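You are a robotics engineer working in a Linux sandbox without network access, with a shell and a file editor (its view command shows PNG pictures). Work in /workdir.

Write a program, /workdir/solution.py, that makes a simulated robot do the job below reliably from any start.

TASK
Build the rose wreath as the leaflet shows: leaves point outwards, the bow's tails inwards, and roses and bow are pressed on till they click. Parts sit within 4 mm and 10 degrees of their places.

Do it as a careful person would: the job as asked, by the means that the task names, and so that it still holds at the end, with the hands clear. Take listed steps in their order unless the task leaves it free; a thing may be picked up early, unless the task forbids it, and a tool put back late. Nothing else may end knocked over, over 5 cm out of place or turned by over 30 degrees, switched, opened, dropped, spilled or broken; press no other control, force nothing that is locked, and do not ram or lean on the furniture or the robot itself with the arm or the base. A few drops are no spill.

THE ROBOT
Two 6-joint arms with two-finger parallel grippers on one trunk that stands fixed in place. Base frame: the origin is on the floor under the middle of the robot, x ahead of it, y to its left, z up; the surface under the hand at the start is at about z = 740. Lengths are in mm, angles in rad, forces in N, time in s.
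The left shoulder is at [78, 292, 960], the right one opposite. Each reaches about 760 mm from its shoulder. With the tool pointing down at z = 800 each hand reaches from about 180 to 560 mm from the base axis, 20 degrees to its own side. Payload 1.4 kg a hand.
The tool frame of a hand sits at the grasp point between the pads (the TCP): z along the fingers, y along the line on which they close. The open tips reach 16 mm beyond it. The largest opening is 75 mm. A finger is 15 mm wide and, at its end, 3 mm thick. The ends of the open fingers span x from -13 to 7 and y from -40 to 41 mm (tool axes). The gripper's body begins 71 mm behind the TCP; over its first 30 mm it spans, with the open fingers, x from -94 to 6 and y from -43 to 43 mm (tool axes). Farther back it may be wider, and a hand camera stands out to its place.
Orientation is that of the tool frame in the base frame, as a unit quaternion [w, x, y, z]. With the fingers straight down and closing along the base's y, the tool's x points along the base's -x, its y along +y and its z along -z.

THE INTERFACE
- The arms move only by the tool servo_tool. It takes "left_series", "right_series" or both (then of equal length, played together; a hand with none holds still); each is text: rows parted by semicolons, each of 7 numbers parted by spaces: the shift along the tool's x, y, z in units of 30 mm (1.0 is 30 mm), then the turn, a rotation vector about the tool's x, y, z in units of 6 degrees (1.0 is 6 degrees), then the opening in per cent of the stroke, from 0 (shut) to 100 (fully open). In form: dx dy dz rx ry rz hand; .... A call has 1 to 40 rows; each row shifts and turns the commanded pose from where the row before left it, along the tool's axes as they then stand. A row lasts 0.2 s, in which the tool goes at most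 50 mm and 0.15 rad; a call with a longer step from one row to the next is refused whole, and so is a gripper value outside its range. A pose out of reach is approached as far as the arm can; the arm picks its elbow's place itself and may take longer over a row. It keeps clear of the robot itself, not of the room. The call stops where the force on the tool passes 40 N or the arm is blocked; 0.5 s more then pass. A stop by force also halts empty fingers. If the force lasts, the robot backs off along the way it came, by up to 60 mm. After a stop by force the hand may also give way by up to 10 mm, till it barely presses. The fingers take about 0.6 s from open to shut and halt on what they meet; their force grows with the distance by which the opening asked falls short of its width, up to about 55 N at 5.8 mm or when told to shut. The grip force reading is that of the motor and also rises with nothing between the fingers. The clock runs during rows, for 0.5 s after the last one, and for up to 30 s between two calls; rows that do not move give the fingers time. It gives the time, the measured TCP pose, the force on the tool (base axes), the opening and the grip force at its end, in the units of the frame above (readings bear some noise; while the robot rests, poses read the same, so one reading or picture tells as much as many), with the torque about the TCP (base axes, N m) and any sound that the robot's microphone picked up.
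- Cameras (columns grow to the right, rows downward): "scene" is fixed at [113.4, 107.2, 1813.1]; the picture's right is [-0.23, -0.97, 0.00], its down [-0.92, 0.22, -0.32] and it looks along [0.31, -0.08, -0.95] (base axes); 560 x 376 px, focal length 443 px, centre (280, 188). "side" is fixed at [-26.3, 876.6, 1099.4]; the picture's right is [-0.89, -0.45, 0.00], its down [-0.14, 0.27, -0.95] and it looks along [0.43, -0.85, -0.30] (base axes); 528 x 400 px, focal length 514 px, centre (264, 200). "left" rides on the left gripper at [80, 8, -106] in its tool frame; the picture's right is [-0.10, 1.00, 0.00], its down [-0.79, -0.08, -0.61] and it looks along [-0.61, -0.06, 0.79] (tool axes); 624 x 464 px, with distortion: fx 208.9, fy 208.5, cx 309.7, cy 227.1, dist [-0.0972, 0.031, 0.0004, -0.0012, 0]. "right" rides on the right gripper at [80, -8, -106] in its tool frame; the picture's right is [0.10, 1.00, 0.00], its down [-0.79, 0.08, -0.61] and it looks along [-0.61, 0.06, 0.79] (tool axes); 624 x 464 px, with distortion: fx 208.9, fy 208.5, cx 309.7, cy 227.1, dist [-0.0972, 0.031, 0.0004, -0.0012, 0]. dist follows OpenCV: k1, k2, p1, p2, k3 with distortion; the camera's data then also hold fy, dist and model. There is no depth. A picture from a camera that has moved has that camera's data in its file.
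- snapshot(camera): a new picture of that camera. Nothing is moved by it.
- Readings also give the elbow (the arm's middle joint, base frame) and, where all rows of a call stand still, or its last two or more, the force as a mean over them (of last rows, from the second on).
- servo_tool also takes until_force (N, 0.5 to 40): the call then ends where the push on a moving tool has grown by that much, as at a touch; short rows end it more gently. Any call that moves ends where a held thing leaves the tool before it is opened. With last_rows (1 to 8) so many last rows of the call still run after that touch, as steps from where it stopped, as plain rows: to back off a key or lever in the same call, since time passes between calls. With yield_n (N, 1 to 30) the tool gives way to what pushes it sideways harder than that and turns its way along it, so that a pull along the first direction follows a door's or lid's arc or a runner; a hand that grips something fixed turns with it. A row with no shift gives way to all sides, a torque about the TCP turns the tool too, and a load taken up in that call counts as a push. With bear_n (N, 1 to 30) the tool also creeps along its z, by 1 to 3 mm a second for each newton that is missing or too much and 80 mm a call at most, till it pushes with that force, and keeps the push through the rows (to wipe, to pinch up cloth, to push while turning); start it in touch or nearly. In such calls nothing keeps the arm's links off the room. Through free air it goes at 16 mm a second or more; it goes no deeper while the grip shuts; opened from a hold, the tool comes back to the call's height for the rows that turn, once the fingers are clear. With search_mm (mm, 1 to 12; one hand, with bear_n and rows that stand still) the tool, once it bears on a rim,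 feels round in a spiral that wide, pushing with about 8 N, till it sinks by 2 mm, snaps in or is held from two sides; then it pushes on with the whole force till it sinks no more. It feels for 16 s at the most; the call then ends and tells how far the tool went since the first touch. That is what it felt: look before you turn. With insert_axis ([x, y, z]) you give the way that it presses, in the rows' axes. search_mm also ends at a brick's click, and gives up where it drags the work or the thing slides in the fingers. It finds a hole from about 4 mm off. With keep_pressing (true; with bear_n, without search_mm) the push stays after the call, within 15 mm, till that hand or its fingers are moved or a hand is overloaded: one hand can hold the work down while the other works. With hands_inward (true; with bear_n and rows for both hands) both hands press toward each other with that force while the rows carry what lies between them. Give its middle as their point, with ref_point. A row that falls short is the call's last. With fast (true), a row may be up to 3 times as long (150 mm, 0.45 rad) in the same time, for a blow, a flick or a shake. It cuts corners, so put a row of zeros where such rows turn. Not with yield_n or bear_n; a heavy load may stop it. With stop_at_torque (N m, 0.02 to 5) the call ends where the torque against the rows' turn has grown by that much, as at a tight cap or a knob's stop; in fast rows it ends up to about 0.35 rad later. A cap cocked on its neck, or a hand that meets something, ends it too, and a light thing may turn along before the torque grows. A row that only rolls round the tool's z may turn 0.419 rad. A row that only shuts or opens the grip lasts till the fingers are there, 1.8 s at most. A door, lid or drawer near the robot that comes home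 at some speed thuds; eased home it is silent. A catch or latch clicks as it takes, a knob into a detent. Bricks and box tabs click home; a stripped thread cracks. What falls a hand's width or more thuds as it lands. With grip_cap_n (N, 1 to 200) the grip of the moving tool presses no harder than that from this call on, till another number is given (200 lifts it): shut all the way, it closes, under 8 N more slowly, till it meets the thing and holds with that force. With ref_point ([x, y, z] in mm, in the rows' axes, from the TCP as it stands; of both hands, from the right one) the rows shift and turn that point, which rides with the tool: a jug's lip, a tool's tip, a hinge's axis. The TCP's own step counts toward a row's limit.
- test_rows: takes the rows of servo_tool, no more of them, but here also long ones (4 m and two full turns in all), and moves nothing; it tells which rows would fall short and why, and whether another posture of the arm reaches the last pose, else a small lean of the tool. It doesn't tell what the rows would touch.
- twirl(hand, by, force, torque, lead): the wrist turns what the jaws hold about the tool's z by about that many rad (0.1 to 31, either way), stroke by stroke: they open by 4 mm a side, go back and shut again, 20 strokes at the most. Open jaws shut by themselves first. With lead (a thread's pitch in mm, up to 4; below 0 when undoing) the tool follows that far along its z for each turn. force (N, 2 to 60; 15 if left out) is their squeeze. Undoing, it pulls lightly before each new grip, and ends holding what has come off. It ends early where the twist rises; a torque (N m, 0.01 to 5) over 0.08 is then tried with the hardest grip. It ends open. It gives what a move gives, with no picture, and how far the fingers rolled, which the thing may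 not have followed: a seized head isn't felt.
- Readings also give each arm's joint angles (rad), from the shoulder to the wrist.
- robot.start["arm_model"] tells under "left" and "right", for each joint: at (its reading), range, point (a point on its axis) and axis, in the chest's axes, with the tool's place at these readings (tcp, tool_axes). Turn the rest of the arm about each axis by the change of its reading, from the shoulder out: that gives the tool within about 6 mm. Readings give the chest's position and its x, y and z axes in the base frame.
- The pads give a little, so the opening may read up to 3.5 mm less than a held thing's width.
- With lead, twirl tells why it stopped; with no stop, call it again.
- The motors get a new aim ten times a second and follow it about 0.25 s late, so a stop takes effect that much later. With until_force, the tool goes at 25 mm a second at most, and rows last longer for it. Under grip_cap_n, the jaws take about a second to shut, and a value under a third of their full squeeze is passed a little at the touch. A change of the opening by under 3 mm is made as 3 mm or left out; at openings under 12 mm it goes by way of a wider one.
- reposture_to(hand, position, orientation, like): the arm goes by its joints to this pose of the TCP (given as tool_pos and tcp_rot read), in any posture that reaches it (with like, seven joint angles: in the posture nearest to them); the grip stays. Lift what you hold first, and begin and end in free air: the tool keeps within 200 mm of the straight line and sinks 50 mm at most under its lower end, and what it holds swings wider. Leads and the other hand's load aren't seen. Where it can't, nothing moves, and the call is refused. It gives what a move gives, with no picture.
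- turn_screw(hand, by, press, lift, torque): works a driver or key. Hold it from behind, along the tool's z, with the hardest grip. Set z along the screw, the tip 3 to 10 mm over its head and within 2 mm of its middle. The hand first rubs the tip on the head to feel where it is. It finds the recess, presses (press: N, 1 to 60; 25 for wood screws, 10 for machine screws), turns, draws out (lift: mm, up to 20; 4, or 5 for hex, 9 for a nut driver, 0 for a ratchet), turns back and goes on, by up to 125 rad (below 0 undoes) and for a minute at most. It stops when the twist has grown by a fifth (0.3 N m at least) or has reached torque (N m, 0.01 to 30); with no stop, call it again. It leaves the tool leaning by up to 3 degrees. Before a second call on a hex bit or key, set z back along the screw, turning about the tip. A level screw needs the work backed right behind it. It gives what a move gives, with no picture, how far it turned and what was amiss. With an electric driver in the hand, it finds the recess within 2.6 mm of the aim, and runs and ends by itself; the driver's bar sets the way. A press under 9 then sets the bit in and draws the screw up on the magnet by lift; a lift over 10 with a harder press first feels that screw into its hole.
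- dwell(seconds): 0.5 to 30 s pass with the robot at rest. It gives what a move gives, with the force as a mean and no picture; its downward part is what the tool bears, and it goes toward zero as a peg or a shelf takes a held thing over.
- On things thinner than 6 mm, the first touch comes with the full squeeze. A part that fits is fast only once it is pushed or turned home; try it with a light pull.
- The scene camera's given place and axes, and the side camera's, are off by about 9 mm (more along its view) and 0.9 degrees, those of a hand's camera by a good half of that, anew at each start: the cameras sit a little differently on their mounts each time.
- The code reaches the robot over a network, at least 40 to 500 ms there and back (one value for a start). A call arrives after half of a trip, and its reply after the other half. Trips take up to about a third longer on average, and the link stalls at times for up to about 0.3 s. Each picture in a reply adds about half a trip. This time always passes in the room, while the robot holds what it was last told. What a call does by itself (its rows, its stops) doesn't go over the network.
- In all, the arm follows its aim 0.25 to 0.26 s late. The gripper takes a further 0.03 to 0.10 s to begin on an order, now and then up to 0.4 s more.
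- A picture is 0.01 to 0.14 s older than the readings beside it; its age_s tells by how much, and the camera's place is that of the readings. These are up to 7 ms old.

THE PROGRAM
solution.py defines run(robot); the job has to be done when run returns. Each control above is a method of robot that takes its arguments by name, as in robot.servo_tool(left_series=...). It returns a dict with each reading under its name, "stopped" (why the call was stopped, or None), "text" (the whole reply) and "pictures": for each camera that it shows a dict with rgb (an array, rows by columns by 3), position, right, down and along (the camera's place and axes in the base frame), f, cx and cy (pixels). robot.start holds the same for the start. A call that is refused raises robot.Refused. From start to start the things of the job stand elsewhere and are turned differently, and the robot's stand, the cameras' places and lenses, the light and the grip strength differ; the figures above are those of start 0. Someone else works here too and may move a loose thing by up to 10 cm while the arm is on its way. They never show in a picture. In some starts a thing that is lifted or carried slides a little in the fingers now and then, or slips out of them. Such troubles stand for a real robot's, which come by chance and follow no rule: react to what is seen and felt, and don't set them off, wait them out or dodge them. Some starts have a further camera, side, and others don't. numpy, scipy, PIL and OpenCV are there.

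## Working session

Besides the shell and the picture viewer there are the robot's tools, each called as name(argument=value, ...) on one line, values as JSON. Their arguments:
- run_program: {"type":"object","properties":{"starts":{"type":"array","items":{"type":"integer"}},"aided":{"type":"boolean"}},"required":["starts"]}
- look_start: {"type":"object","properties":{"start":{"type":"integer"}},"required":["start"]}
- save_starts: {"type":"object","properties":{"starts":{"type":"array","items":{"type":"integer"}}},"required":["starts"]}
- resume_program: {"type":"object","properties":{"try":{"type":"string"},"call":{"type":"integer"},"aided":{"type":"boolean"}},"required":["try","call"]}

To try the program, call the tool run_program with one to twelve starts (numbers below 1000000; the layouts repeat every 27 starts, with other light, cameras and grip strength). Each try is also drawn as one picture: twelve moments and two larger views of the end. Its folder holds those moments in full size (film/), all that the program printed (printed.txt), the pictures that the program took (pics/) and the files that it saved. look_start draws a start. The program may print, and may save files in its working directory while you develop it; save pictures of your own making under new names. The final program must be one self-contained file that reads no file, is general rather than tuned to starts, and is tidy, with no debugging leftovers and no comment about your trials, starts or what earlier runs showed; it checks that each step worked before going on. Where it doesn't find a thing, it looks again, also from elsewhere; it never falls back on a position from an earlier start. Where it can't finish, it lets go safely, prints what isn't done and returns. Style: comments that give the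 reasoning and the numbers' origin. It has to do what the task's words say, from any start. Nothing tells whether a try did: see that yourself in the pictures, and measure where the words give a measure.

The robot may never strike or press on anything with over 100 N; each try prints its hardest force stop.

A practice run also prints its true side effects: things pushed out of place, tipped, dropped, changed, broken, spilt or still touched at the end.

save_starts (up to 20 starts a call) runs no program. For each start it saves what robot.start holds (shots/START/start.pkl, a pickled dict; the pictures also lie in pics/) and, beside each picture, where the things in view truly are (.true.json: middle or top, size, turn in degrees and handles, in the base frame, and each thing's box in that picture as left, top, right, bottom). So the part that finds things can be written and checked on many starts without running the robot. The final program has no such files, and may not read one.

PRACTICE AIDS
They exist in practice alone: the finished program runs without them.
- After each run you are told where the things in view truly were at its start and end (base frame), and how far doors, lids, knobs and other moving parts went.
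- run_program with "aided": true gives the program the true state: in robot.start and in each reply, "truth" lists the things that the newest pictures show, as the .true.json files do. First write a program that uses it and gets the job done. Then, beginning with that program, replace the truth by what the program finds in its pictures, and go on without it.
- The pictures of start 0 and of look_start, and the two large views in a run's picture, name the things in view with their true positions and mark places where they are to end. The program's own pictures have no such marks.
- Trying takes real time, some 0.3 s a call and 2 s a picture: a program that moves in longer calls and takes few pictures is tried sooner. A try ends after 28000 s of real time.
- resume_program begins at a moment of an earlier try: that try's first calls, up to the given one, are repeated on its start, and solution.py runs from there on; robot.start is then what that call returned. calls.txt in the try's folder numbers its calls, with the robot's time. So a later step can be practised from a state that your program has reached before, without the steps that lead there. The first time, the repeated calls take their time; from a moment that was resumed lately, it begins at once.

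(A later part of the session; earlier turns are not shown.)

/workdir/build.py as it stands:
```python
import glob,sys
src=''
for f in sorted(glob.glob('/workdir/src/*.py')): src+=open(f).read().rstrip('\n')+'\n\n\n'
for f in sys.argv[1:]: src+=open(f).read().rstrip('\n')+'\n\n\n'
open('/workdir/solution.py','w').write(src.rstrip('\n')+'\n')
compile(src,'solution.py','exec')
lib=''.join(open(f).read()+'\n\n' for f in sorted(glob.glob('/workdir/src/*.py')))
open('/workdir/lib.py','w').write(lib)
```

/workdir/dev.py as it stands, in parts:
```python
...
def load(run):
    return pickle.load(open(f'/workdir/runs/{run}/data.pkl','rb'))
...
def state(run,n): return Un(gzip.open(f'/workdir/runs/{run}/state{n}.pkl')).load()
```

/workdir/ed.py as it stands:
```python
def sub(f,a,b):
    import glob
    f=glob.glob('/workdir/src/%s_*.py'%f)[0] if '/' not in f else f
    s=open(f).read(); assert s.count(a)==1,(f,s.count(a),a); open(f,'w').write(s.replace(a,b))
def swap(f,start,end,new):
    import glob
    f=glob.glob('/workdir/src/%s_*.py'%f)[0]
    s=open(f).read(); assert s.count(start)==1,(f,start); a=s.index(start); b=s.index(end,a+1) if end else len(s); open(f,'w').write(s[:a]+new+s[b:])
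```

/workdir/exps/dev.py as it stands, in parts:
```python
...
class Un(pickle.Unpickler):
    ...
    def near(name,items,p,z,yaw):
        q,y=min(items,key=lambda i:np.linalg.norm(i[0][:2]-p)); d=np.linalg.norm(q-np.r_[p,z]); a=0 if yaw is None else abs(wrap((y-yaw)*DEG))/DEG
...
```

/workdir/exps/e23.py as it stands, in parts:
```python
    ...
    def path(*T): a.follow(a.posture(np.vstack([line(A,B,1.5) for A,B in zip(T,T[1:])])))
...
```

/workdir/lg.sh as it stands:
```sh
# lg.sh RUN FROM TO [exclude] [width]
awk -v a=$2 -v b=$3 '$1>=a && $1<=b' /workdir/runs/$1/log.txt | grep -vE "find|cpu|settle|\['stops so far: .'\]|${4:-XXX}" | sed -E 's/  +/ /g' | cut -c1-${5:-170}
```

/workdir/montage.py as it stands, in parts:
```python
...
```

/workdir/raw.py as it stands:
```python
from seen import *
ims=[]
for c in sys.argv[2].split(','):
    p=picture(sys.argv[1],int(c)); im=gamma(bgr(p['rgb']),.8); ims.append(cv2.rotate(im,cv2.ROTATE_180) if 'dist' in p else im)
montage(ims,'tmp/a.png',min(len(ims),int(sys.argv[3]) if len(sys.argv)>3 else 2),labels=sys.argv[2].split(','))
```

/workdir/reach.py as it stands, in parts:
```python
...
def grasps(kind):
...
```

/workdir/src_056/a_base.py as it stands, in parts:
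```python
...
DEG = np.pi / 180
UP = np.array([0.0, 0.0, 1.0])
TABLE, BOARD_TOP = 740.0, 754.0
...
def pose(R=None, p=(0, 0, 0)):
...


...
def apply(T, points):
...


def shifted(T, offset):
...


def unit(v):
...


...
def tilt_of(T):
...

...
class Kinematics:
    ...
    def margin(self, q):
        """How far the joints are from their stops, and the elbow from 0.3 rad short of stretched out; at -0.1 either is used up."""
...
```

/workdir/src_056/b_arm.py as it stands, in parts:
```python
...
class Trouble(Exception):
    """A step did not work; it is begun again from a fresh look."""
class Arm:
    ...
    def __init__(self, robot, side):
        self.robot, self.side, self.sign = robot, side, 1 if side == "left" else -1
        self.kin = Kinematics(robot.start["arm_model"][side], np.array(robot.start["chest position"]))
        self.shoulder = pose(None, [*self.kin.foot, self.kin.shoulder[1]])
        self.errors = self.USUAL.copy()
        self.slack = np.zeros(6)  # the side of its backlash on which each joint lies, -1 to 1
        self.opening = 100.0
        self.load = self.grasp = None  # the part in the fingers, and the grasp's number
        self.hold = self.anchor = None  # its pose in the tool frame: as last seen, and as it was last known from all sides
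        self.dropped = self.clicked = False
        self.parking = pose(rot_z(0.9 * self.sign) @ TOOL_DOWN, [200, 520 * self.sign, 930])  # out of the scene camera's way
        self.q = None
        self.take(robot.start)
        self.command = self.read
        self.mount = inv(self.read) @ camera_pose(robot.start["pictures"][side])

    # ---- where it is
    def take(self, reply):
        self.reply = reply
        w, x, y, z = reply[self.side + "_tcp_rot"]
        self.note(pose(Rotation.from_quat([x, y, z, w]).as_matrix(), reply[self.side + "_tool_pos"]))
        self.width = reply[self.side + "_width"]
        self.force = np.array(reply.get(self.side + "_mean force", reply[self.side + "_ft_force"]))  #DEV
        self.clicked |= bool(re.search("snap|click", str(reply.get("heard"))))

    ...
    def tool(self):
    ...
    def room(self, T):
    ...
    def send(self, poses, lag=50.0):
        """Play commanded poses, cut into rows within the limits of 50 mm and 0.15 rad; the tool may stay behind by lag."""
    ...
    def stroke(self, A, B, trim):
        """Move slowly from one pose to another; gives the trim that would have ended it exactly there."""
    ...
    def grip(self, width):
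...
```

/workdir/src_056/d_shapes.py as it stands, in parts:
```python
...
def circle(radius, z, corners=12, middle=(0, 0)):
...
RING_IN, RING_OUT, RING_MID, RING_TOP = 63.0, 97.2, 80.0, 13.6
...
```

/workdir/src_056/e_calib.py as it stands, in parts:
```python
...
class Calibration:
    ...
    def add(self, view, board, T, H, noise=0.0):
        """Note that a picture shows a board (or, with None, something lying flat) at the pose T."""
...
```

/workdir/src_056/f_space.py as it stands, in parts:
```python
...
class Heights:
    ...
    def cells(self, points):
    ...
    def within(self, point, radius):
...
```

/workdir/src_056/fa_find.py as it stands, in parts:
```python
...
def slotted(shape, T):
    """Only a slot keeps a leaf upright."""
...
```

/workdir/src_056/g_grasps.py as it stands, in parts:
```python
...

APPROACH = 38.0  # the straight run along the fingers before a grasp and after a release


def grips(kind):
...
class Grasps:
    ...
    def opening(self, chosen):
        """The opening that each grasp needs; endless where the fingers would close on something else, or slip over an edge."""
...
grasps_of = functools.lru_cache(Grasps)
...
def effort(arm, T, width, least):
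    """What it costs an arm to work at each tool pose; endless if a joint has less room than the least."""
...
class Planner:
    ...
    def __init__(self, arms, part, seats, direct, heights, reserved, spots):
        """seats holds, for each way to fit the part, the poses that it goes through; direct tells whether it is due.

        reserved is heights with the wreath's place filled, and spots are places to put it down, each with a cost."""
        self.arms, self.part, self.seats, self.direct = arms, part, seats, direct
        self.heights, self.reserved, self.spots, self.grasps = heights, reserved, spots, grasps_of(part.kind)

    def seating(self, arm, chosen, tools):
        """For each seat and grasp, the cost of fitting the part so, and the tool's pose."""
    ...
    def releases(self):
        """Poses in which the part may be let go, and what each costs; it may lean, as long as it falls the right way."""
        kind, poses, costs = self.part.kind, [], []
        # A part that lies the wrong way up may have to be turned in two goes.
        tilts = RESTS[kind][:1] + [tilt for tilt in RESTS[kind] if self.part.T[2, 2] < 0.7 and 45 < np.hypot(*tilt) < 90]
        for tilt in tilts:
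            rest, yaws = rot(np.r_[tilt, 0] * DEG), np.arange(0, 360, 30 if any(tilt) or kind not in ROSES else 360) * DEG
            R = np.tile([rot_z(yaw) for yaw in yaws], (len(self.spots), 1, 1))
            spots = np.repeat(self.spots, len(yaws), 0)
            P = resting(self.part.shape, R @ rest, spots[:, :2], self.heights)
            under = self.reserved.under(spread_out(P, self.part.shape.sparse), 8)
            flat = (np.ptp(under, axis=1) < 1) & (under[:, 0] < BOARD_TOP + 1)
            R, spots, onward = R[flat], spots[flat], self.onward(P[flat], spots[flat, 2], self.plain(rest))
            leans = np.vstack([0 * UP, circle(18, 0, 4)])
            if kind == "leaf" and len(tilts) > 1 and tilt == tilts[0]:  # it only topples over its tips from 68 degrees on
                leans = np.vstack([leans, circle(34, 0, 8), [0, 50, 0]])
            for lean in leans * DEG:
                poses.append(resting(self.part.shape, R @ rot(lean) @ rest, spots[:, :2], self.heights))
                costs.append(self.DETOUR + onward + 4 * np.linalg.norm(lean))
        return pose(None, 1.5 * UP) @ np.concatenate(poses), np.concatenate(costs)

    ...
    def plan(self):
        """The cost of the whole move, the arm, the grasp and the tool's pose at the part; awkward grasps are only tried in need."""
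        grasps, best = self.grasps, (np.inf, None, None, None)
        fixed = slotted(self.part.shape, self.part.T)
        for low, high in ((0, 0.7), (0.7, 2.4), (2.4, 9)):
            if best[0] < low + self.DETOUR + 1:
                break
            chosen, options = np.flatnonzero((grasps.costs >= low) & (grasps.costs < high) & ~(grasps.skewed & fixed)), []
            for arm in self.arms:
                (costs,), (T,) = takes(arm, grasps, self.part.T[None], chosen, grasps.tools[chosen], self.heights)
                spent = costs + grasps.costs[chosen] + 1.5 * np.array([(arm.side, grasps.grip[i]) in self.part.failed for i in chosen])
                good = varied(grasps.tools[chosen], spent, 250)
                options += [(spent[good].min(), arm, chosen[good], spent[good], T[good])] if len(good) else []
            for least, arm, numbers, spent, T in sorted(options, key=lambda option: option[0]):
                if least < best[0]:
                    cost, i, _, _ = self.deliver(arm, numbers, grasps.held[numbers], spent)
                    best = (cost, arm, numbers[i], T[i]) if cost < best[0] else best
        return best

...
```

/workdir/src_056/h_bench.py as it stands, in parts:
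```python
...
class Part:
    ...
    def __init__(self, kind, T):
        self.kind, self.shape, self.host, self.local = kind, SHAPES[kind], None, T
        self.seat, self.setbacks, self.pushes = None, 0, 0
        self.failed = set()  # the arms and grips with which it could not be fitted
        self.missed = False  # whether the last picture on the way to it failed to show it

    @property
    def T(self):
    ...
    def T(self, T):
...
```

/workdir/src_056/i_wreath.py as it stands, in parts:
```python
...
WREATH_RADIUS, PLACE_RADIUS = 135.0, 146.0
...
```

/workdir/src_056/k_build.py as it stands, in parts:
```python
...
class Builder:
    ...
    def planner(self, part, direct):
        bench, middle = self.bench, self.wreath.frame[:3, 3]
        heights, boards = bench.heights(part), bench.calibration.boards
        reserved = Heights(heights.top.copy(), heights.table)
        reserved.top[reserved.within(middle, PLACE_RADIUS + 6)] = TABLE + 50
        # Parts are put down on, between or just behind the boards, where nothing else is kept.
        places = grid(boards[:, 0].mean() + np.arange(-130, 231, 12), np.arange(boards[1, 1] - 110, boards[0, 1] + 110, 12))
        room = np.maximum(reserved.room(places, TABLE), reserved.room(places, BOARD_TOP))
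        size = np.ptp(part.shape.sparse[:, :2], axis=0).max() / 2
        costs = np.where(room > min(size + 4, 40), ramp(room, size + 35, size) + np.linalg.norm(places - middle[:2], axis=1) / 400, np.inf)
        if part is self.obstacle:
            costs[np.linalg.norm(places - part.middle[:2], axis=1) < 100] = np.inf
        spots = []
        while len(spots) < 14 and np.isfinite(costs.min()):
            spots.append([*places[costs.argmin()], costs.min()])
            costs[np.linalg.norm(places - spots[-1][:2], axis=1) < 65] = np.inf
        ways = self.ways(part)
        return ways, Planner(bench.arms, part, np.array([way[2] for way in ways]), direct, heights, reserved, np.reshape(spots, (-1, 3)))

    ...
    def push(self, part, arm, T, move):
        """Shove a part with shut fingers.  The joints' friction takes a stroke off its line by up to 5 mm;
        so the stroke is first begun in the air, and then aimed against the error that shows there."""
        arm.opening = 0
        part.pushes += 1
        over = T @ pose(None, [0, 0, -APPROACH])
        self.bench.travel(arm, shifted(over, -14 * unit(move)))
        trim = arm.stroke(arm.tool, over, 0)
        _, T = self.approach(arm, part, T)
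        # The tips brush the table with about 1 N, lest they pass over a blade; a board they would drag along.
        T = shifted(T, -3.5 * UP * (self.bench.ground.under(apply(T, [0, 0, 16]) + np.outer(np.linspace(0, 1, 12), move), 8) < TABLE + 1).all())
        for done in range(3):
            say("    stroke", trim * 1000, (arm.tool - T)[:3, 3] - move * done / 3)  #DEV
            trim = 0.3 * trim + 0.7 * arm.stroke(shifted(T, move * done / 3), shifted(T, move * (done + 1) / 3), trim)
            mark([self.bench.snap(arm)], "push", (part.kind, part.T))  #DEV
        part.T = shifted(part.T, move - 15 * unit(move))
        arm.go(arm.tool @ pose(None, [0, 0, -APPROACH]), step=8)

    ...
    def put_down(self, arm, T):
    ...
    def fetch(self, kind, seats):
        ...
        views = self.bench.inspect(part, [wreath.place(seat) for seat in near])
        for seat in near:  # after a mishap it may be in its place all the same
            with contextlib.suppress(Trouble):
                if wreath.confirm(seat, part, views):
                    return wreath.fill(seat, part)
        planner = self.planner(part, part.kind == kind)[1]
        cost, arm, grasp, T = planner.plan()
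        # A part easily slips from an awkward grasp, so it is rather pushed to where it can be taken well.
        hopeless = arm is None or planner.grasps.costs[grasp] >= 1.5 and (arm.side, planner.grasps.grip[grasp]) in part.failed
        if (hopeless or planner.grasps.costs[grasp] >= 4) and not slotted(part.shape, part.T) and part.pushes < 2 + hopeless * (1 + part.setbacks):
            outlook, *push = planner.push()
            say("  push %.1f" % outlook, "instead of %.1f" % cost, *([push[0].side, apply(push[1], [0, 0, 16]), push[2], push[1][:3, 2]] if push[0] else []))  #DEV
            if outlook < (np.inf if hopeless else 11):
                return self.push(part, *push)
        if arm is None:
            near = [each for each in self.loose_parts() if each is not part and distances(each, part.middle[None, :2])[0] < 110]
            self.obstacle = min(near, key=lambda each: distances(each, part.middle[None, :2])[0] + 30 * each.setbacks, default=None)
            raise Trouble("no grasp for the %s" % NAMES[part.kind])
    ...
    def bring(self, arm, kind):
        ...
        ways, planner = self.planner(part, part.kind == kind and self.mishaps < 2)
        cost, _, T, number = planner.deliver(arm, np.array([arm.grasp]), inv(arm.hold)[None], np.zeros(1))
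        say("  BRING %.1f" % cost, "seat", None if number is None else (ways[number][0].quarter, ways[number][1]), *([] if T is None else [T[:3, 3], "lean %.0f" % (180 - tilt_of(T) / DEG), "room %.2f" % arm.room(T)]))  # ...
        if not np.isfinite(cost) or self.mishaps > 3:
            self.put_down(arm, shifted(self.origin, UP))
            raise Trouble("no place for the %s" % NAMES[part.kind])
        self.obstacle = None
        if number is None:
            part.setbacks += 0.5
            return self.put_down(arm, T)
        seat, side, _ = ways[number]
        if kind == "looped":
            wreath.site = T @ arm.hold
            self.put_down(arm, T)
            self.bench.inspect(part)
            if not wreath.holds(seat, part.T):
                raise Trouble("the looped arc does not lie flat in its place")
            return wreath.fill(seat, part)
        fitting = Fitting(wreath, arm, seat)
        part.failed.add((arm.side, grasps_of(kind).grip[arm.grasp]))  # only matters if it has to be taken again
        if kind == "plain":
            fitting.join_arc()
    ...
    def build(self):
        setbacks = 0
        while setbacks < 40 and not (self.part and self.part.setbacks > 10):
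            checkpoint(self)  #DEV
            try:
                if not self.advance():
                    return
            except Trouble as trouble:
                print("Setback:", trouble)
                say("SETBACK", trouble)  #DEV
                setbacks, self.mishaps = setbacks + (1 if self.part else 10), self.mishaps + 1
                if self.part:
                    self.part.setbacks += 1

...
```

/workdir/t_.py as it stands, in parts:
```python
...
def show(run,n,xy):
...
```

View /workdir/tmp/seen.png

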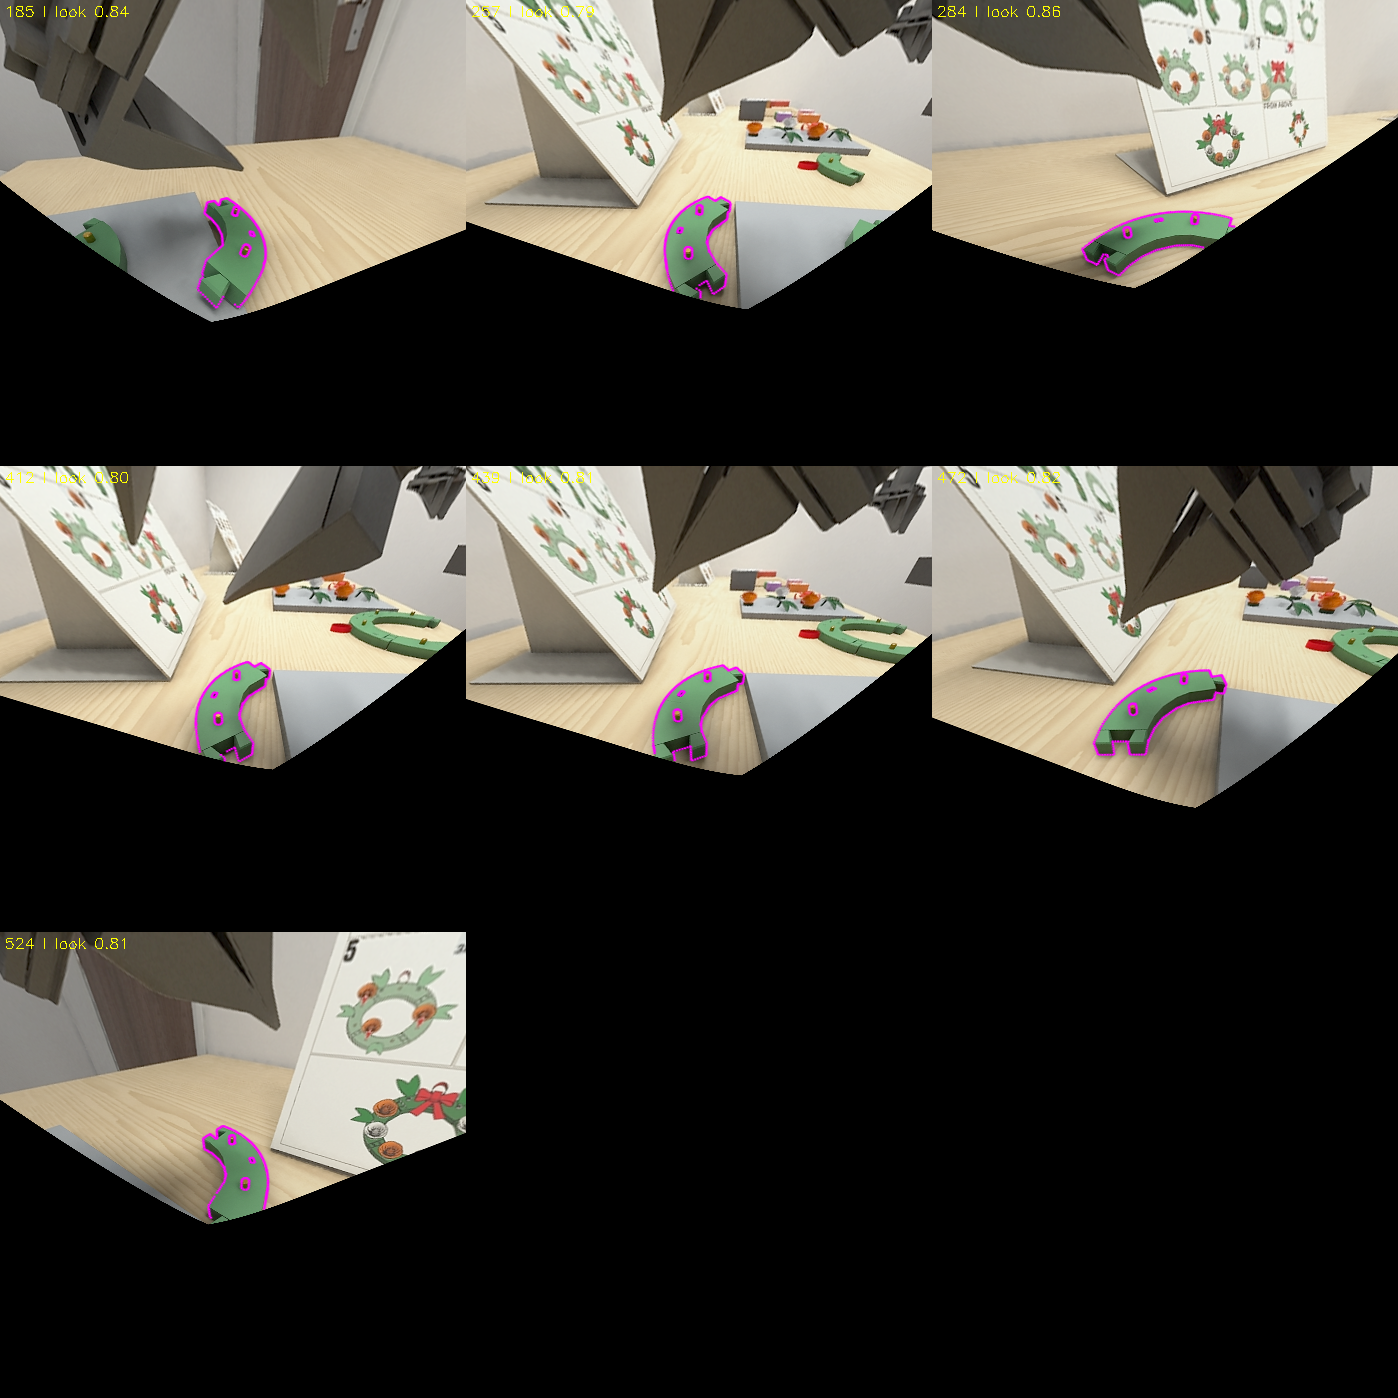

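```bash
cd /workdir && export OMP_NUM_THREADS=1; ls runs/056_start13/state*.pkl | sed 's/.*state//;s/.pkl//' | sort -n | head -30 | tr '\n' ' '; cat > tmp/t6.py <<'E'
from t_ import *
for n,xy in ((180,[677,262]),(257,[698,202]),(284,[714,192]),(435,[714,192])):
    b,p,pl=show('056_start13',n,xy)
    g=grasps_of('plain')
    for arm in b.bench.arms[:1]:
        for k in np.unique(g.grip):
            m=np.flatnonzero(g.grip==k); T=p.T@g.tools[m]
            ok=(T[:,2,2]<-0.5)
            r=np.minimum(arm.room(T),arm.room(T@pose(None,[0,0,-APPROACH])))
            e=np.isfinite(effort(arm,T.astype(np.float32),g.widths[m],-0.04))
            o=np.isfinite(g.opening(m))
            if k<5 or e.any(): print('  grip',k,'n',len(m),'best room %.2f'%r[ok].max(),'effort ok',e.sum(),'sound',(e&o).sum(), 'lean of effort ok',(180-tilt_of(T[e])/DEG).min(initial=99).round(), 'max sound lean %.0f'%(180-tilt_of(T[o&ok])/DEG).max(initial=0))
    if n>200: break
E
python3 -c "import sys; sys.path.insert(0,'.'); exec(open('tmp/t6.py').read())"; cat src/d_shapes.py | sed -n 1,141p | grep -n -i "peg\|RING" | head -30
```

```text
51 73 80 102 110 125 132 146 153 168 180 206 230 252 257 279 284 301 334 350 391 430 435 463 468 492 497 519 535 542 056_start13 180 plain [677. 262. 760.] T17 yaw -11 seats [1, 3] spots 14 inf (0.2s) l g3 29/0/0 
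  grip 0 n 8832 best room -0.15 effort ok 0 sound 0 lean of effort ok 99.0 max sound lean 58
  grip 1 n 8832 best room 0.20 effort ok 32 sound 0 lean of effort ok 29.0 max sound lean 60
  grip 2 n 8832 best room -0.15 effort ok 0 sound 0 lean of effort ok 99.0 max sound lean 60
  grip 3 n 8832 best room 0.37 effort ok 127 sound 30 lean of effort ok 21.0 max sound lean 60
  grip 4 n 8832 best room 0.15 effort ok 17 sound 0 lean of effort ok 53.0 max sound lean 59
  grip 9 n 384 best room 0.26 effort ok 8 sound 0 lean of effort ok 49.0 max sound lean 0
  grip 10 n 384 best room 0.37 effort ok 12 sound 0 lean of effort ok 39.0 max sound lean 0
  grip 11 n 384 best room 0.49 effort ok 16 sound 0 lean of effort ok 37.0 max sound lean 0
  grip 12 n 384 best room 0.48 effort ok 16 sound 0 lean of effort ok 36.0 max sound lean 0
  grip 13 n 384 best room 0.42 effort ok 16 sound 0 lean of effort ok 36.0 max sound lean 0
  grip 14 n 384 best room 0.17 effort ok 6 sound 0 lean of effort ok 46.0 max sound lean 24
  grip 21 n 384 best room 0.13 effort ok 4 sound 0 lean of effort ok 57.0 max sound lean 13
  grip 22 n 384 best room 0.30 effort ok 8 sound 0 lean of effort ok 46.0 max sound lean 0
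  grip 23 n 384 best room 0.45 effort ok 16 sound 0 lean of effort ok 37.0 max sound lean 0
  grip 24 n 384 best room 0.46 effort ok 16 sound 0 lean of effort ok 36.0 max sound lean 0
  grip 25 n 384 best room 0.42 effort ok 15 sound 0 lean of effort ok 36.0 max sound lean 0
  grip 26 n 384 best room 0.21 effort ok 8 sound 0 lean of effort ok 46.0 max sound lean 0
056_start13 257 plain [699. 202. 752.] T0 yaw 3 seats [1, 3] spots 14 inf (0.1s) l g0 7/0/0 ; l g2 66/0/0 ; l g3 26/0/0 ; l g4 107/0/2 4.8
  grip 0 n 8832 best room 0.09 effort ok 24 sound 8 lean of effort ok 38.0 max sound lean 50
  grip 1 n 8832 best room -0.15 effort ok 0 sound 0 lean of effort ok 99.0 max sound lean 56
  grip 2 n 8832 best room 0.29 effort ok 75 sound 66 lean of effort ok 26.0 max sound lean 57
  grip 3 n 8832 best room 0.14 effort ok 43 sound 27 lean of effort ok 29.0 max sound lean 57
  grip 4 n 8832 best room 0.40 effort ok 112 sound 107 lean of effort ok 33.0 max sound lean 57
  grip 8 n 384 best room 0.18 effort ok 7 sound 0 lean of effort ok 45.0 max sound lean 0
  grip 9 n 384 best room 0.27 effort ok 8 sound 0 lean of effort ok 45.0 max sound lean 0
  grip 10 n 384 best room 0.30 effort ok 8 sound 0 lean of effort ok 45.0 max sound lean 0
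  grip 11 n 384 best room 0.28 effort ok 8 sound 0 lean of effort ok 45.0 max sound lean 0
  grip 12 n 384 best room 0.19 effort ok 8 sound 0 lean of effort ok 45.0 max sound lean 0
  grip 20 n 384 best room 0.20 effort ok 8 sound 0 lean of effort ok 45.0 max sound lean 8
  grip 21 n 384 best room 0.31 effort ok 8 sound 0 lean of effort ok 45.0 max sound lean 8
  grip 22 n 384 best room 0.35 effort ok 12 sound 0 lean of effort ok 38.0 max sound lean 0
  grip 23 n 384 best room 0.35 effort ok 12 sound 0 lean of effort ok 38.0 max sound lean 0
  grip 24 n 384 best room 0.29 effort ok 8 sound 0 lean of effort ok 45.0 max sound lean 0
  grip 25 n 384 best room 0.17 effort ok 7 sound 0 lean of effort ok 45.0 max sound lean 0
36:# All sizes were measured from close pictures of the parts.  An arc's frame is at the middle of the ring, on the
38:RING_IN, RING_OUT, RING_MID, RING_TOP = 63.0, 97.2, 80.0, 13.6
39:PEG_TOP, SLOT_RADIUS, TAB = 21.6, 87.0, 11.3
40:PEGS = {"looped": [0.0], "plain": [-23.1, 23.1]}
48:            for r in (RING_IN, RING_OUT)]
51:        corners = [near] + [polar(RING_OUT, a) for a in np.linspace(*ends, 5)] + [far]
52:        pieces.append(prism("green", at_height(corners, 0), at_height(corners, RING_TOP)))
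56:        return at_height([polar(RING_MID + u, -45, -v) for u, v in ((-neck, 0), (neck, 0), (head, length), (-head, length))], z)
58:    pieces.append(prism("green", dovetail(1, 0), dovetail(0, 1.5), dovetail(0, RING_TOP - 1.5), dovetail(1, RING_TOP)))
59:    for side, radius, rim in ((-1, RING_IN, rims[0]), (1, RING_OUT, rims[1])):
60:        jaw = [polar(radius, 45), polar(RING_MID + side * 5.65, 45), polar(RING_MID + side * 9.55, 45, -depth), rim[0]]
61:        pieces.append(prism("green", at_height(jaw, 0), at_height(jaw, RING_TOP)))
62:    for angle in set(PEGS[kind]) - set(covered):
63:        layers = ((2.85, RING_TOP), (2.85, PEG_TOP - 1), (1.85, PEG_TOP))
64:        pieces.append(prism("brass", *(circle(r, z, 12, polar(RING_MID, angle)) for r, z in layers)))
67:        pieces.append(("dark", at_height(corners, RING_TOP + 0.02), [[0, 1, 2], [0, 2, 3]]))
118:    """An arc with roses, each given as its colour and angle.  They hide the pegs, and in their stead show how the ring is turned."""
119:    seated = [(material, points + [*polar(RING_MID, angle), RING_TOP], faces) for colour, angle in roses for material, points, faces in rose_pieces(colour)]
```

```bash
cd /workdir && export OMP_NUM_THREADS=1; cat > tmp/t7.py <<'E'
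from t_ import *
for r,n in ((4,570),(4,571),(10,663),(10,664),(5,818),(6,403),(13,1041),(13,1067)):
    b=state('056_start%d'%r,n); a=b.bench.arms[1]
    print(r,n,'F',a.reply['right_ft_force'],a.reply['right_ft_torque'],'tool',a.tool[:3,3].round(),'q',a.q.round(2),'room %.2f'%a.kin.margin(a.q), [l for l in a.reply['text'].split('\n') if 'reach' in l or 'stop' in l][:2])
E
python3 -c "import sys; sys.path.insert(0,'.'); exec(open('tmp/t7.py').read())"; ./lg.sh 056_start5 795 850 "off anchor|measure" 200
```

```text
4 570 F [-1.6, 0.4, 5.1] [0.05, 0.1, -0.02] tool [ 728. -145.  770.] q [ 0.29  1.28  1.11 -0.32  1.57 -1.47] room 0.28 []
4 571 F [5.8, 2.1, -2.8] [0.02, -0.08, -0.04] tool [ 718. -148.  802.] q [ 0.29  1.16  1.12 -0.11  1.57 -1.47] room 0.29 []
10 663 F [2.6, -17.3, 19.4] [-0.21, -0.03, 0.14] tool [ 234. -195.  756.] q [ 0.41  0.34  2.48  0.35  1.21 -0.63] room 0.57 []
10 664 F [-0.8, 0.4, -2.5] [-0.07, -0.02, -0.06] tool [ 240. -163.  828.] q [ 0.38  0.1   2.39  0.61  1.01 -0.67] room 0.67 []
5 818 F [-6.4, -5.3, 2.3] [-0.04, -0.09, -0.04] tool [374. 145. 788.] q [ 0.83  1.09  0.99  0.73  0.98 -0.56] room 0.23 []
6 403 F [0.5, 0.4, -0.6] [-0.04, 0.0, 0.04] tool [417.   4. 785.] q [ 0.88  1.18  0.83  1.22  1.8  -1.  ] room 0.15 ['right hand out of reach, approached as far as the arm can: row 1 (row 1: the arm would meet the other arm; short by 27.0 mm and 0.035 rad)']
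13 1041 F [-1.9, -2.6, 1.1] [-0.02, -0.08, 0.01] tool [374.  21. 831.] q [0.92 0.49 1.91 0.19 2.03 0.77] room 0.69 []
13 1067 F [-0.4, 0.9, 0.8] [0.04, -0.08, -0.03] tool [374.  24. 821.] q [0.91 0.51 1.91 0.16 2.   0.76] room 0.69 []
 804 over 0.4 3.4
 805 sink 3.0 lead 28 [-2.4 -2.4 2.2]
 806 sink 4.7 lead 35 [-2.2 -1.8 2.3]
 807 sink 5.1 lead 38 [-2.3 -2. 3. ]
 808 sink 5.2 lead 41 [-1.8 -1.8 3.4]
 808 leaf over [1.5 2.1] [ 0.9 2.3 -2.3]
 811 leaf [-0.45, -0.45, -1.8] [ 1.2 2.9 -1.5]
 814 leaf [-0.45, -0.8, -1.8] [ 1.8 2.4 -1.6]
 817 leaf [-0.45, -1.2, -1.8] [ 2.3 1.7 -1.9]
 818 SETBACK the right arm fell short
 818 BRING 5.6 seat None [ 472.7 -157.3 779. ] lean 3 room 0.29
 827 FETCH leaf [ 472.8 -168.3 760. ] tilt 38
 831 plan 2.1 right grip 0 cost 0.1 lean 3 room 0.29 at [ 474.6 -168.4 755.2]
 834 before [-0.3 -0.8 -0.3] [164.] [186.] 0.94
 844 width 36.5 37.2 [-0.9 -1.2 -0. ] [0.9 0. 0.1]
 846 held 0 [-0.3 -0. -0.3 0.2 -0.5 -0.9] [137.] [170.]
 846 BRING 0.5 seat (0, -1) [373.5 147.9 779.2] lean 30 room 0.31
 850 witness 1.6 0.0 265.0 [0.6 0.6 0.5] own [-0.1 -0.9 0.5]
```

```bash
cd /workdir && export OMP_NUM_THREADS=1; cat > tmp/e.py <<'E'
from ed import *
sub('g','''            if kind == "leaf" and len(tilts) > 1 and tilt == tilts[0]:  # it only topples over its tips from 68 degrees on
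                leans = np.vstack([leans, circle(34, 0, 8), [0, 50, 0]])''','''            if kind == "leaf" and len(tilts) > 1 and tilt == tilts[0]:  # it easily falls on its side, but over its tips only from 68 degrees on
                leans = np.vstack([0 * UP, circle(18, 0, 8), [0, -34, 0], [0, 34, 0], [0, 50, 0]])''')
sub('g','''        self.heights, self.reserved, self.spots, self.grasps = heights, reserved, spots, grasps_of(part.kind)
''','''        self.heights, self.reserved, self.spots, self.grasps = heights, reserved, spots, grasps_of(part.kind)
        self.easiest = np.inf  # the least cost of a grasp that the plan found room for
''')
sub('g','''                options += [(spent[good].min(), arm, chosen[good], spent[good], T[good])] if len(good) else []
''','''                options += [(spent[good].min(), arm, chosen[good], spent[good], T[good])] if len(good) else []
                self.easiest = grasps.costs[chosen[good]].min(initial=self.easiest)
''')
sub('g','''APPROACH = 38.0  # the straight run along the fingers before a grasp and after a release
''','''APPROACH = 38.0  # the straight run along the fingers before a grasp and after a release
AWKWARD = 1.5  # the cost from which a grasp holds a part poorly
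''')
sub('h','''        self.failed = set()  # the arms and grips with which it could not be fitted
''','''        self.failed = set()  # the arms and grips with which it could not be fitted
        self.stops = []  # the places where it has been put down
''')
sub('k','''        reserved.top[reserved.within(middle, PLACE_RADIUS + 6)] = TABLE + 50
''','''        # Both arms reach the inside of the closed ring, so a part that is due can change hands there.
        inside = reserved.within(middle, RING_IN * (direct and len(self.wreath.arcs) == 4))
        reserved.top[reserved.within(middle, PLACE_RADIUS + 6) & ~inside] = TABLE + 50
''')
sub('k','''        if part is self.obstacle:
            costs[np''','''        costs += 2 * inside[reserved.cells(places)] + 1.5 * (cdist(places, np.reshape(part.stops, (-1, 2))) < 45).sum(1)
        if part is self.obstacle:
            costs[np''')
sub('k','''        hopeless = arm is None or planner.grasps.costs[grasp] >= 1.5 and (arm.side, planner.grasps.grip[grasp]) in part.failed
        if (hopeless or planner.grasps.costs[grasp] >= 4) and not slotted(part.shape, part.T) and part.pushes < 2 + hopeless * (1 + part.setbacks):''',
'''        hopeless = arm is None or planner.easiest >= AWKWARD and (arm.side, planner.grasps.grip[grasp]) in part.failed
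        poor = hopeless or planner.easiest >= AWKWARD and planner.grasps.costs[grasp] >= 4
        if poor and not slotted(part.shape, part.T) and part.pushes < 2 + hopeless * (1 + part.setbacks):''')
sub('k','''            part.setbacks += 0.5
            return self.put_down(arm, T)
''','''            part.setbacks += 0.5
            part.stops.append(apply(T @ arm.hold, part.shape.middle)[:2])
            if planner.grasps.costs[arm.grasp] >= AWKWARD:  # if it falls as it lay, something else is tried
                part.failed.add((arm.side, planner.grasps.grip[arm.grasp]))
            return self.put_down(arm, T)
''')
sub('k','while setbacks < 40 and not (self.part and self.part.setbacks > 10):','while setbacks < 60 and not (self.part and self.part.setbacks > 16):')
sub('k','''            trim = 0.3 * trim + 0.7 * arm.stroke(shifted(T, move * done / 3), shifted(T, move * (done + 1) / 3), trim)
''','''            trim = 0.3 * trim + 0.7 * arm.stroke(shifted(T, move * done / 3), shifted(T, move * (done + 1) / 3), trim)
            if not arm.near(shifted(T, move * (done + 1) / 3), 10):  # something holds the fingers up
                break
''')
sub('k','''        part.T = shifted(part.T, move - 15 * unit(move))
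''','''        part.T = shifted(part.T, unit(move) * max((arm.tool - T)[:3, 3] @ unit(move) - 15, 0))
''')
sub('b','''        self.force = np.array(reply.get(self.side + "_mean force", reply[self.side + "_ft_force"]))  #DEV
''','''        self.force = np.array(reply.get(self.side + "_mean force", reply[self.side + "_ft_force"]))
''')
sub('b','''                self.command = self.read
                raise Trouble("the %s arm fell short" % self.side)
''','''                if np.linalg.norm(self.force) > 4.5 and "out of reach" not in self.reply["text"]:  # friction alone reads up to 3 N
                    self.send([self.read] * 3, np.inf)
                    raise Trouble("the %s arm is held up" % self.side)
                self.command = self.read
                raise Trouble("the %s arm fell short" % self.side)
''')
E
python3 -c "import sys; sys.path.insert(0,'.'); exec(open('tmp/e.py').read())" && python3 build.py exps/dev.py exps/x.py; cat check.py | head -40; cat tmp/t5.py
```

```text
# check.py RUN... : found parts vs truth, and the planner's first cost for each loose part
from seen import *
import truth,time,re
def last_state(run):
    return state(run,max(int(re.findall(r'\d+',os.path.basename(f))[0]) for f in glob.glob(f'/workdir/runs/{run}/state*.pkl')))
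def first_state(run):
    return state(run,min(int(re.findall(r'\d+',os.path.basename(f))[0]) for f in glob.glob(f'/workdir/runs/{run}/state*.pkl')))
def cal_views(run,b,count=19):
    snaps=[int(l.split()[0]) for l in open(f'/workdir/runs/{run}/calls.txt') if 'snapshot' in l]
    files=sorted(glob.glob(f'/workdir/runs/{run}/pics/*.png'),key=lambda f:int(os.path.basename(f).split('_')[0]))[-len(snaps):]
    bench=b.bench; views=[View(picture(run,snaps[0]),bench.scene_pose,*bench.tints['scene'])]
    for c,f in list(zip(snaps,files))[1:count]:
        p=picture(run,c); arm=bench.arms['right' in f]; v=View(p,None,*bench.tints[arm.side]); v.arm,v.width=arm,75
        v.q=arm.kin.inverse(camera_pose(p)@inv(arm.mount))
        v.slack=next((s[2] for s in bench.calibration.sights if np.abs(s[1]-v.q).max()<1e-3),np.zeros(6))
        bench.calibration.place(v); views.append(v)
    return views
def remapped(run):
    b=first_state(run)
    if run<'050':
        b.bench.ground=map_table(cal_views(run,b,19 if run>'049' else 17),b.bench.calibration.boards)
        for arm in b.bench.arms:
            under=b.bench.ground.within(arm.parking[:3,3],200); b.bench.ground.top[under]=np.minimum(b.bench.ground.top,np.maximum(Heights().top,arm.parking[2,3]-60))[under]
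    b.wreath=Wreath(b.bench); b.wreath.choose_site(); return b
if __name__=='__main__':
  for run in sys.argv[1:]:
    b=remapped(run); s=int(run.split('start')[1])%27; tr=[t for t in truth.things(s) if re.search('arc|leaf s|rose|bow',t['name'])]
    out=[]
    for t in tr:
        p=min(b.bench.parts,key=lambda p:np.linalg.norm(p.middle[:2]-t['centre'][:2]))
        if np.linalg.norm(p.middle[:2]-t['centre'][:2])>25: out.append('MISSED %s %s T%d'%(t['name'],t['centre'],t['tilt']))
        elif abs(tilt_of(p.T)/DEG-t['tilt'])>12: out.append('TILT %s %s %d/%d'%(p.kind,t['centre'],tilt_of(p.T)/DEG,t['tilt']))
    for p in b.bench.parts:
        cost,arm,g,T=b.planner(p,True)[1].plan()
        if cost>5.5: out.append('%s(%d,%d)T%d=%.1f'%(p.kind,*p.middle[:2],tilt_of(p.T)/DEG,cost)+('' if arm is None else ' g%d/%.1f r%.2f'%(grasps_of(p.kind).grip[g],grasps_of(p.kind).costs[g],arm.room(T))))
    print(run,b.wreath.site[:2,3].round(),'; '.join(out),flush=True)
import sys; sys.path.insert(0,'/workdir')
from t_ import *
# kinematic dry run of turning a part that lies badly, on a table with the ring built
def dry(run,kind,tilt,yaw,xy,quiet=False):
    b=first_state(run); b.wreath=Wreath(b.bench); b.wreath.choose_site(); W=b.wreath
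    for a in b.bench.arms: a.load=None
    arcs=[p for p in b.bench.parts if p.kind=='looped']+[p for p in b.bench.parts if p.kind=='plain']
    for s,p in zip(W.seats[:4],arcs): p.T=W.site@pose(rot_z(s.quarter*np.pi/2)); W.fill(s,p)
    b.bench.parts=[p for p in b.bench.parts if p.seat or not b.in_the_way(p) and np.linalg.norm(p.middle[:2]-xy)>90]
    p=Part(kind,resting(SHAPES[kind],(rot_z(yaw*DEG)@rot(np.r_[tilt,0]*DEG))[None],np.array([xy]),b.bench.ground)[0]); b.bench.parts.append(p); out=''
    for k in range(5):
        ways,pl=b.planner(p,True); cost,arm,g,T=pl.plan(); G=pl.grasps
        if arm is None: out+=' none'; break
        c,_,U,seat=pl.deliver(arm,np.array([g]),G.held[[g]],np.zeros(1)); P=U@inv(G.held[g].astype(float))
        out+=' %s%d/%.1f'%(arm.side[0],G.grip[g],G.costs[g])
        if seat is not None: out+=' seat'; break
        t=min(RESTS[kind][:1]+[t for t in RESTS[kind] if np.hypot(*t)>45],key=lambda t:-(rot(np.r_[t,0]*DEG)[2]@P[2,:3]) if kind=='leaf' else abs(np.hypot(*t)*DEG-tilt_of(P)))
        R0=rot(np.r_[t,0]*DEG)
        if kind=='leaf':
            R=min((rot_z(a)@R0 for a in np.arange(0,360,5)*DEG),key=lambda R:gap(pose(R),P)[1])
        else: R=P[:3,:3] if any(t) else np.eye(3)
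        p.T=resting(p.shape,R[None],apply(P,p.shape.middle)[None,:2],b.bench.ground)[0]; p.setbacks+=.5; out+='>T%.0f(%d,%d)'%(tilt_of(p.T)/DEG,*p.middle[:2])
    return out
if __name__=='__main__':
  for kind,tilt in (('leaf',(0,-167)),('leaf',(61,1)),('orange',(0,180)),('orange',(0,64))):
    for xy in ([450,-420],[590,-60]):
      for yaw in (0,90,180,270): print(kind,tilt,xy,yaw,dry('051_start5',kind,tilt,yaw,np.array(xy)),flush=True)
```

```bash
cd /workdir && export OMP_NUM_THREADS=1; python3 - <<'E'
s=open('exps/dev.py').read()
s=s.replace("    for a in b.bench.arms:\n        b.bench.ground.top[:54]=888","    for p in b.bench.parts: p.__dict__.setdefault('stops',[])\n    for a in b.bench.arms:\n        b.bench.ground.top[:54]=888")
open('exps/dev.py','w').write(s)
E
python3 build.py exps/dev.py exps/x.py; grep -n "def state" -A8 seen.py; cat > tmp/t6.py <<'E'
from t_ import *
show('056_start4',1084,[466,227])
sys.path.insert(0,'tmp'); from t5 import dry
for tilt in ((61,1),(-61,1)):
  for xy in ([450,-420],[590,-60],[330,420]):
    for yaw in range(0,360,60): print(tilt,xy,yaw,dry('051_start5','leaf',tilt,yaw,np.array(xy)),flush=True)
E
time python3 -c "import sys; sys.path.insert(0,'.'); exec(open('tmp/t6.py').read())"; grep -n "RESTS =" -A6 src/fa_find.py
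```

```text
8:RESTS = {"looped": [(0, 0)], "plain": [(0, 0)], "bow": [(0, 0)], "leaf": [(0, 34), (0, 34), (0, 0), (61, 1), (-61, 1), (0, -167)],
9-         **dict.fromkeys(ROSES, [(0, 0), (0, 64), (0, 180)])}
10-
11-
12-def slotted(shape, T):
13-    """Only a slot keeps a leaf upright."""
14-    return (shape is SHAPES["leaf"]) & (T[..., 2, 2] > 0.98)Traceback (most recent call last):
  File "<string>", line 1, in <module>
    import sys; sys.path.insert(0,'.'); exec(open('tmp/t6.py').read())
                                        ~~~~^^^^^^^^^^^^^^^^^^^^^^^^^^
  File "<string>", line 2, in <module>
  File "/workdir/t_.py", line 7, in show
    ways,pl=b.planner(p,True); t=time.time(); cost,arm,g,T=pl.plan(); G=pl.grasps; more=''
            ~~~~~~~~~^^^^^^^^
  File "/workdir/lib.py", line 2373, in planner
    costs += 2 * inside[reserved.cells(places)] + 1.5 * (cdist(places, np.reshape(part.stops, (-1, 2))) < 45).sum(1)
                                                                                  ^^^^^^^^^^
AttributeError: 'Part' object has no attribute 'stops'

real	0m0.874s
user	0m0.695s
sys	0m0.129s
```

```bash
cd /workdir && export OMP_NUM_THREADS=1; grep -n "state" seen.py raw.py 2>/dev/null | head; cat build.py
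```

```text
import glob,sys
src=''
for f in sorted(glob.glob('/workdir/src/*.py')): src+=open(f).read().rstrip('\n')+'\n\n\n'
for f in sys.argv[1:]: src+=open(f).read().rstrip('\n')+'\n\n\n'
open('/workdir/solution.py','w').write(src.rstrip('\n')+'\n')
compile(src,'solution.py','exec')
lib=''.join(open(f).read()+'\n\n' for f in sorted(glob.glob('/workdir/src/*.py')))
open('/workdir/lib.py','w').write(lib)
```

```bash
cd /workdir && export OMP_NUM_THREADS=1; grep -n "def state" -A10 *.py | head -20
```

```text
dev.py:35:def state(run,n): return Un(gzip.open(f'/workdir/runs/{run}/state{n}.pkl')).load()
```

```bash
cd /workdir && export OMP_NUM_THREADS=1; python3 - <<'E'
s=open('dev.py').read()
s=s.replace("def state(run,n): return Un(gzip.open(f'/workdir/runs/{run}/state{n}.pkl')).load()","def state(run,n):\n    b=Un(gzip.open(f'/workdir/runs/{run}/state{n}.pkl')).load()\n    for p in b.bench.parts: p.__dict__.setdefault('stops',[])\n    return b")
open('dev.py','w').write(s)
E
time python3 -c "import sys; sys.path.insert(0,'.'); exec(open('tmp/t6.py').read())"
```

```text
056_start4 1084 leaf [466. 228. 756.] T34 yaw -0 seats [0] spots 14 9.5 (0.7s) left g1/2.1 lean 49 -> None [ 505. -223.  764.] yaw -60 tilt 34
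(61, 1) [450, -420] 0  r4/2.0>T34(555,132) l0/0.2 seat
(61, 1) [450, -420] 60  r4/2.0>T34(555,132) l0/0.2 seat
(61, 1) [450, -420] 120  r4/2.0>T34(555,132) l0/0.2 seat
(61, 1) [450, -420] 180  r4/2.0>T61(567,-23) r4/2.6>T34(555,132) l0/0.2 seat
(61, 1) [450, -420] 240  r4/2.0>T34(447,324) l0/0.2 seat
(61, 1) [450, -420] 300  r4/2.0>T34(555,132) l0/0.2 seat
(61, 1) [590, -60] 0  l4/2.0>T34(315,240) l0/0.2 seat
(61, 1) [590, -60] 60  r4/2.0>T34(555,132) l0/0.2 seat
(61, 1) [590, -60] 120  r4/2.6>T34(555,132) l0/0.2 seat
(61, 1) [590, -60] 180  r4/2.0>T61(567,-23) r4/2.0>T61(567,-23) r4/2.0>T61(567,-23) r4/2.0>T61(567,-23) r4/2.0>T61(567,-23)
(61, 1) [590, -60] 240  r4/2.0>T61(567,-23) r4/2.0>T61(567,-23) r4/2.0>T61(567,-23) r4/2.0>T61(567,-23) r4/2.0>T61(567,-23)
(61, 1) [590, -60] 300  l4/4.0>T34(315,240) l0/0.2 seat
(61, 1) [330, 420] 0  l4/2.0>T34(447,324) l0/0.2 seat
(61, 1) [330, 420] 60  l4/2.0>T34(315,240) l0/0.2 seat
(61, 1) [330, 420] 120  l4/2.0>T34(555,132) l0/0.2 seat
(61, 1) [330, 420] 180  l4/2.0>T34(555,132) l0/0.2 seat
(61, 1) [330, 420] 240  l0/2.0>T34(315,240) l0/0.2 seat
(61, 1) [330, 420] 300  l4/2.6>T34(555,132) l0/0.2 seat
(-61, 1) [450, -420] 0  r3/2.0>T34(315,240) l0/0.2 seat
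(-61, 1) [450, -420] 60  r3/2.0>T34(315,240) l0/0.2 seat
(-61, 1) [450, -420] 120  r3/2.0>T61(567,-23) l3/2.0>T34(315,240) l0/0.2 seat
(-61, 1) [450, -420] 180  r3/2.0>T34(315,240) l0/0.2 seat
(-61, 1) [450, -420] 240  r3/2.2>T34(315,240) l0/0.2 seat
(-61, 1) [450, -420] 300  r3/2.0>T34(315,240) l0/0.2 seat
(-61, 1) [590, -60] 0  r3/2.0>T34(315,240) l0/0.2 seat
(-61, 1) [590, -60] 60  r3/2.6>T34(315,240) l0/0.2 seat
(-61, 1) [590, -60] 120  r3/6.0>T61(567,-23) l3/2.0>T34(447,324) l0/0.2 seat
(-61, 1) [590, -60] 180  r3/2.0>T61(567,-23) l3/2.0>T34(447,324) l0/0.2 seat
(-61, 1) [590, -60] 240  l3/4.0>T34(555,132) l0/0.2 seat
(-61, 1) [590, -60] 300  l3/2.0>T34(315,240) l0/0.2 seat
(-61, 1) [330, 420] 0  l3/2.0>T34(447,324) l0/0.2 seat
(-61, 1) [330, 420] 60  l0/3.2 seat
(-61, 1) [330, 420] 120  l3/2.6>T34(555,132) l0/0.2 seat
(-61, 1) [330, 420] 180  l3/2.0>T34(555,132) l0/0.2 seat
(-61, 1) [330, 420] 240  l3/2.0>T34(555,132) l0/0.2 seat
(-61, 1) [330, 420] 300  l3/2.0>T34(555,132) l0/0.2 seat
real	0m48.941s
user	0m46.801s
sys	0m2.104s
```

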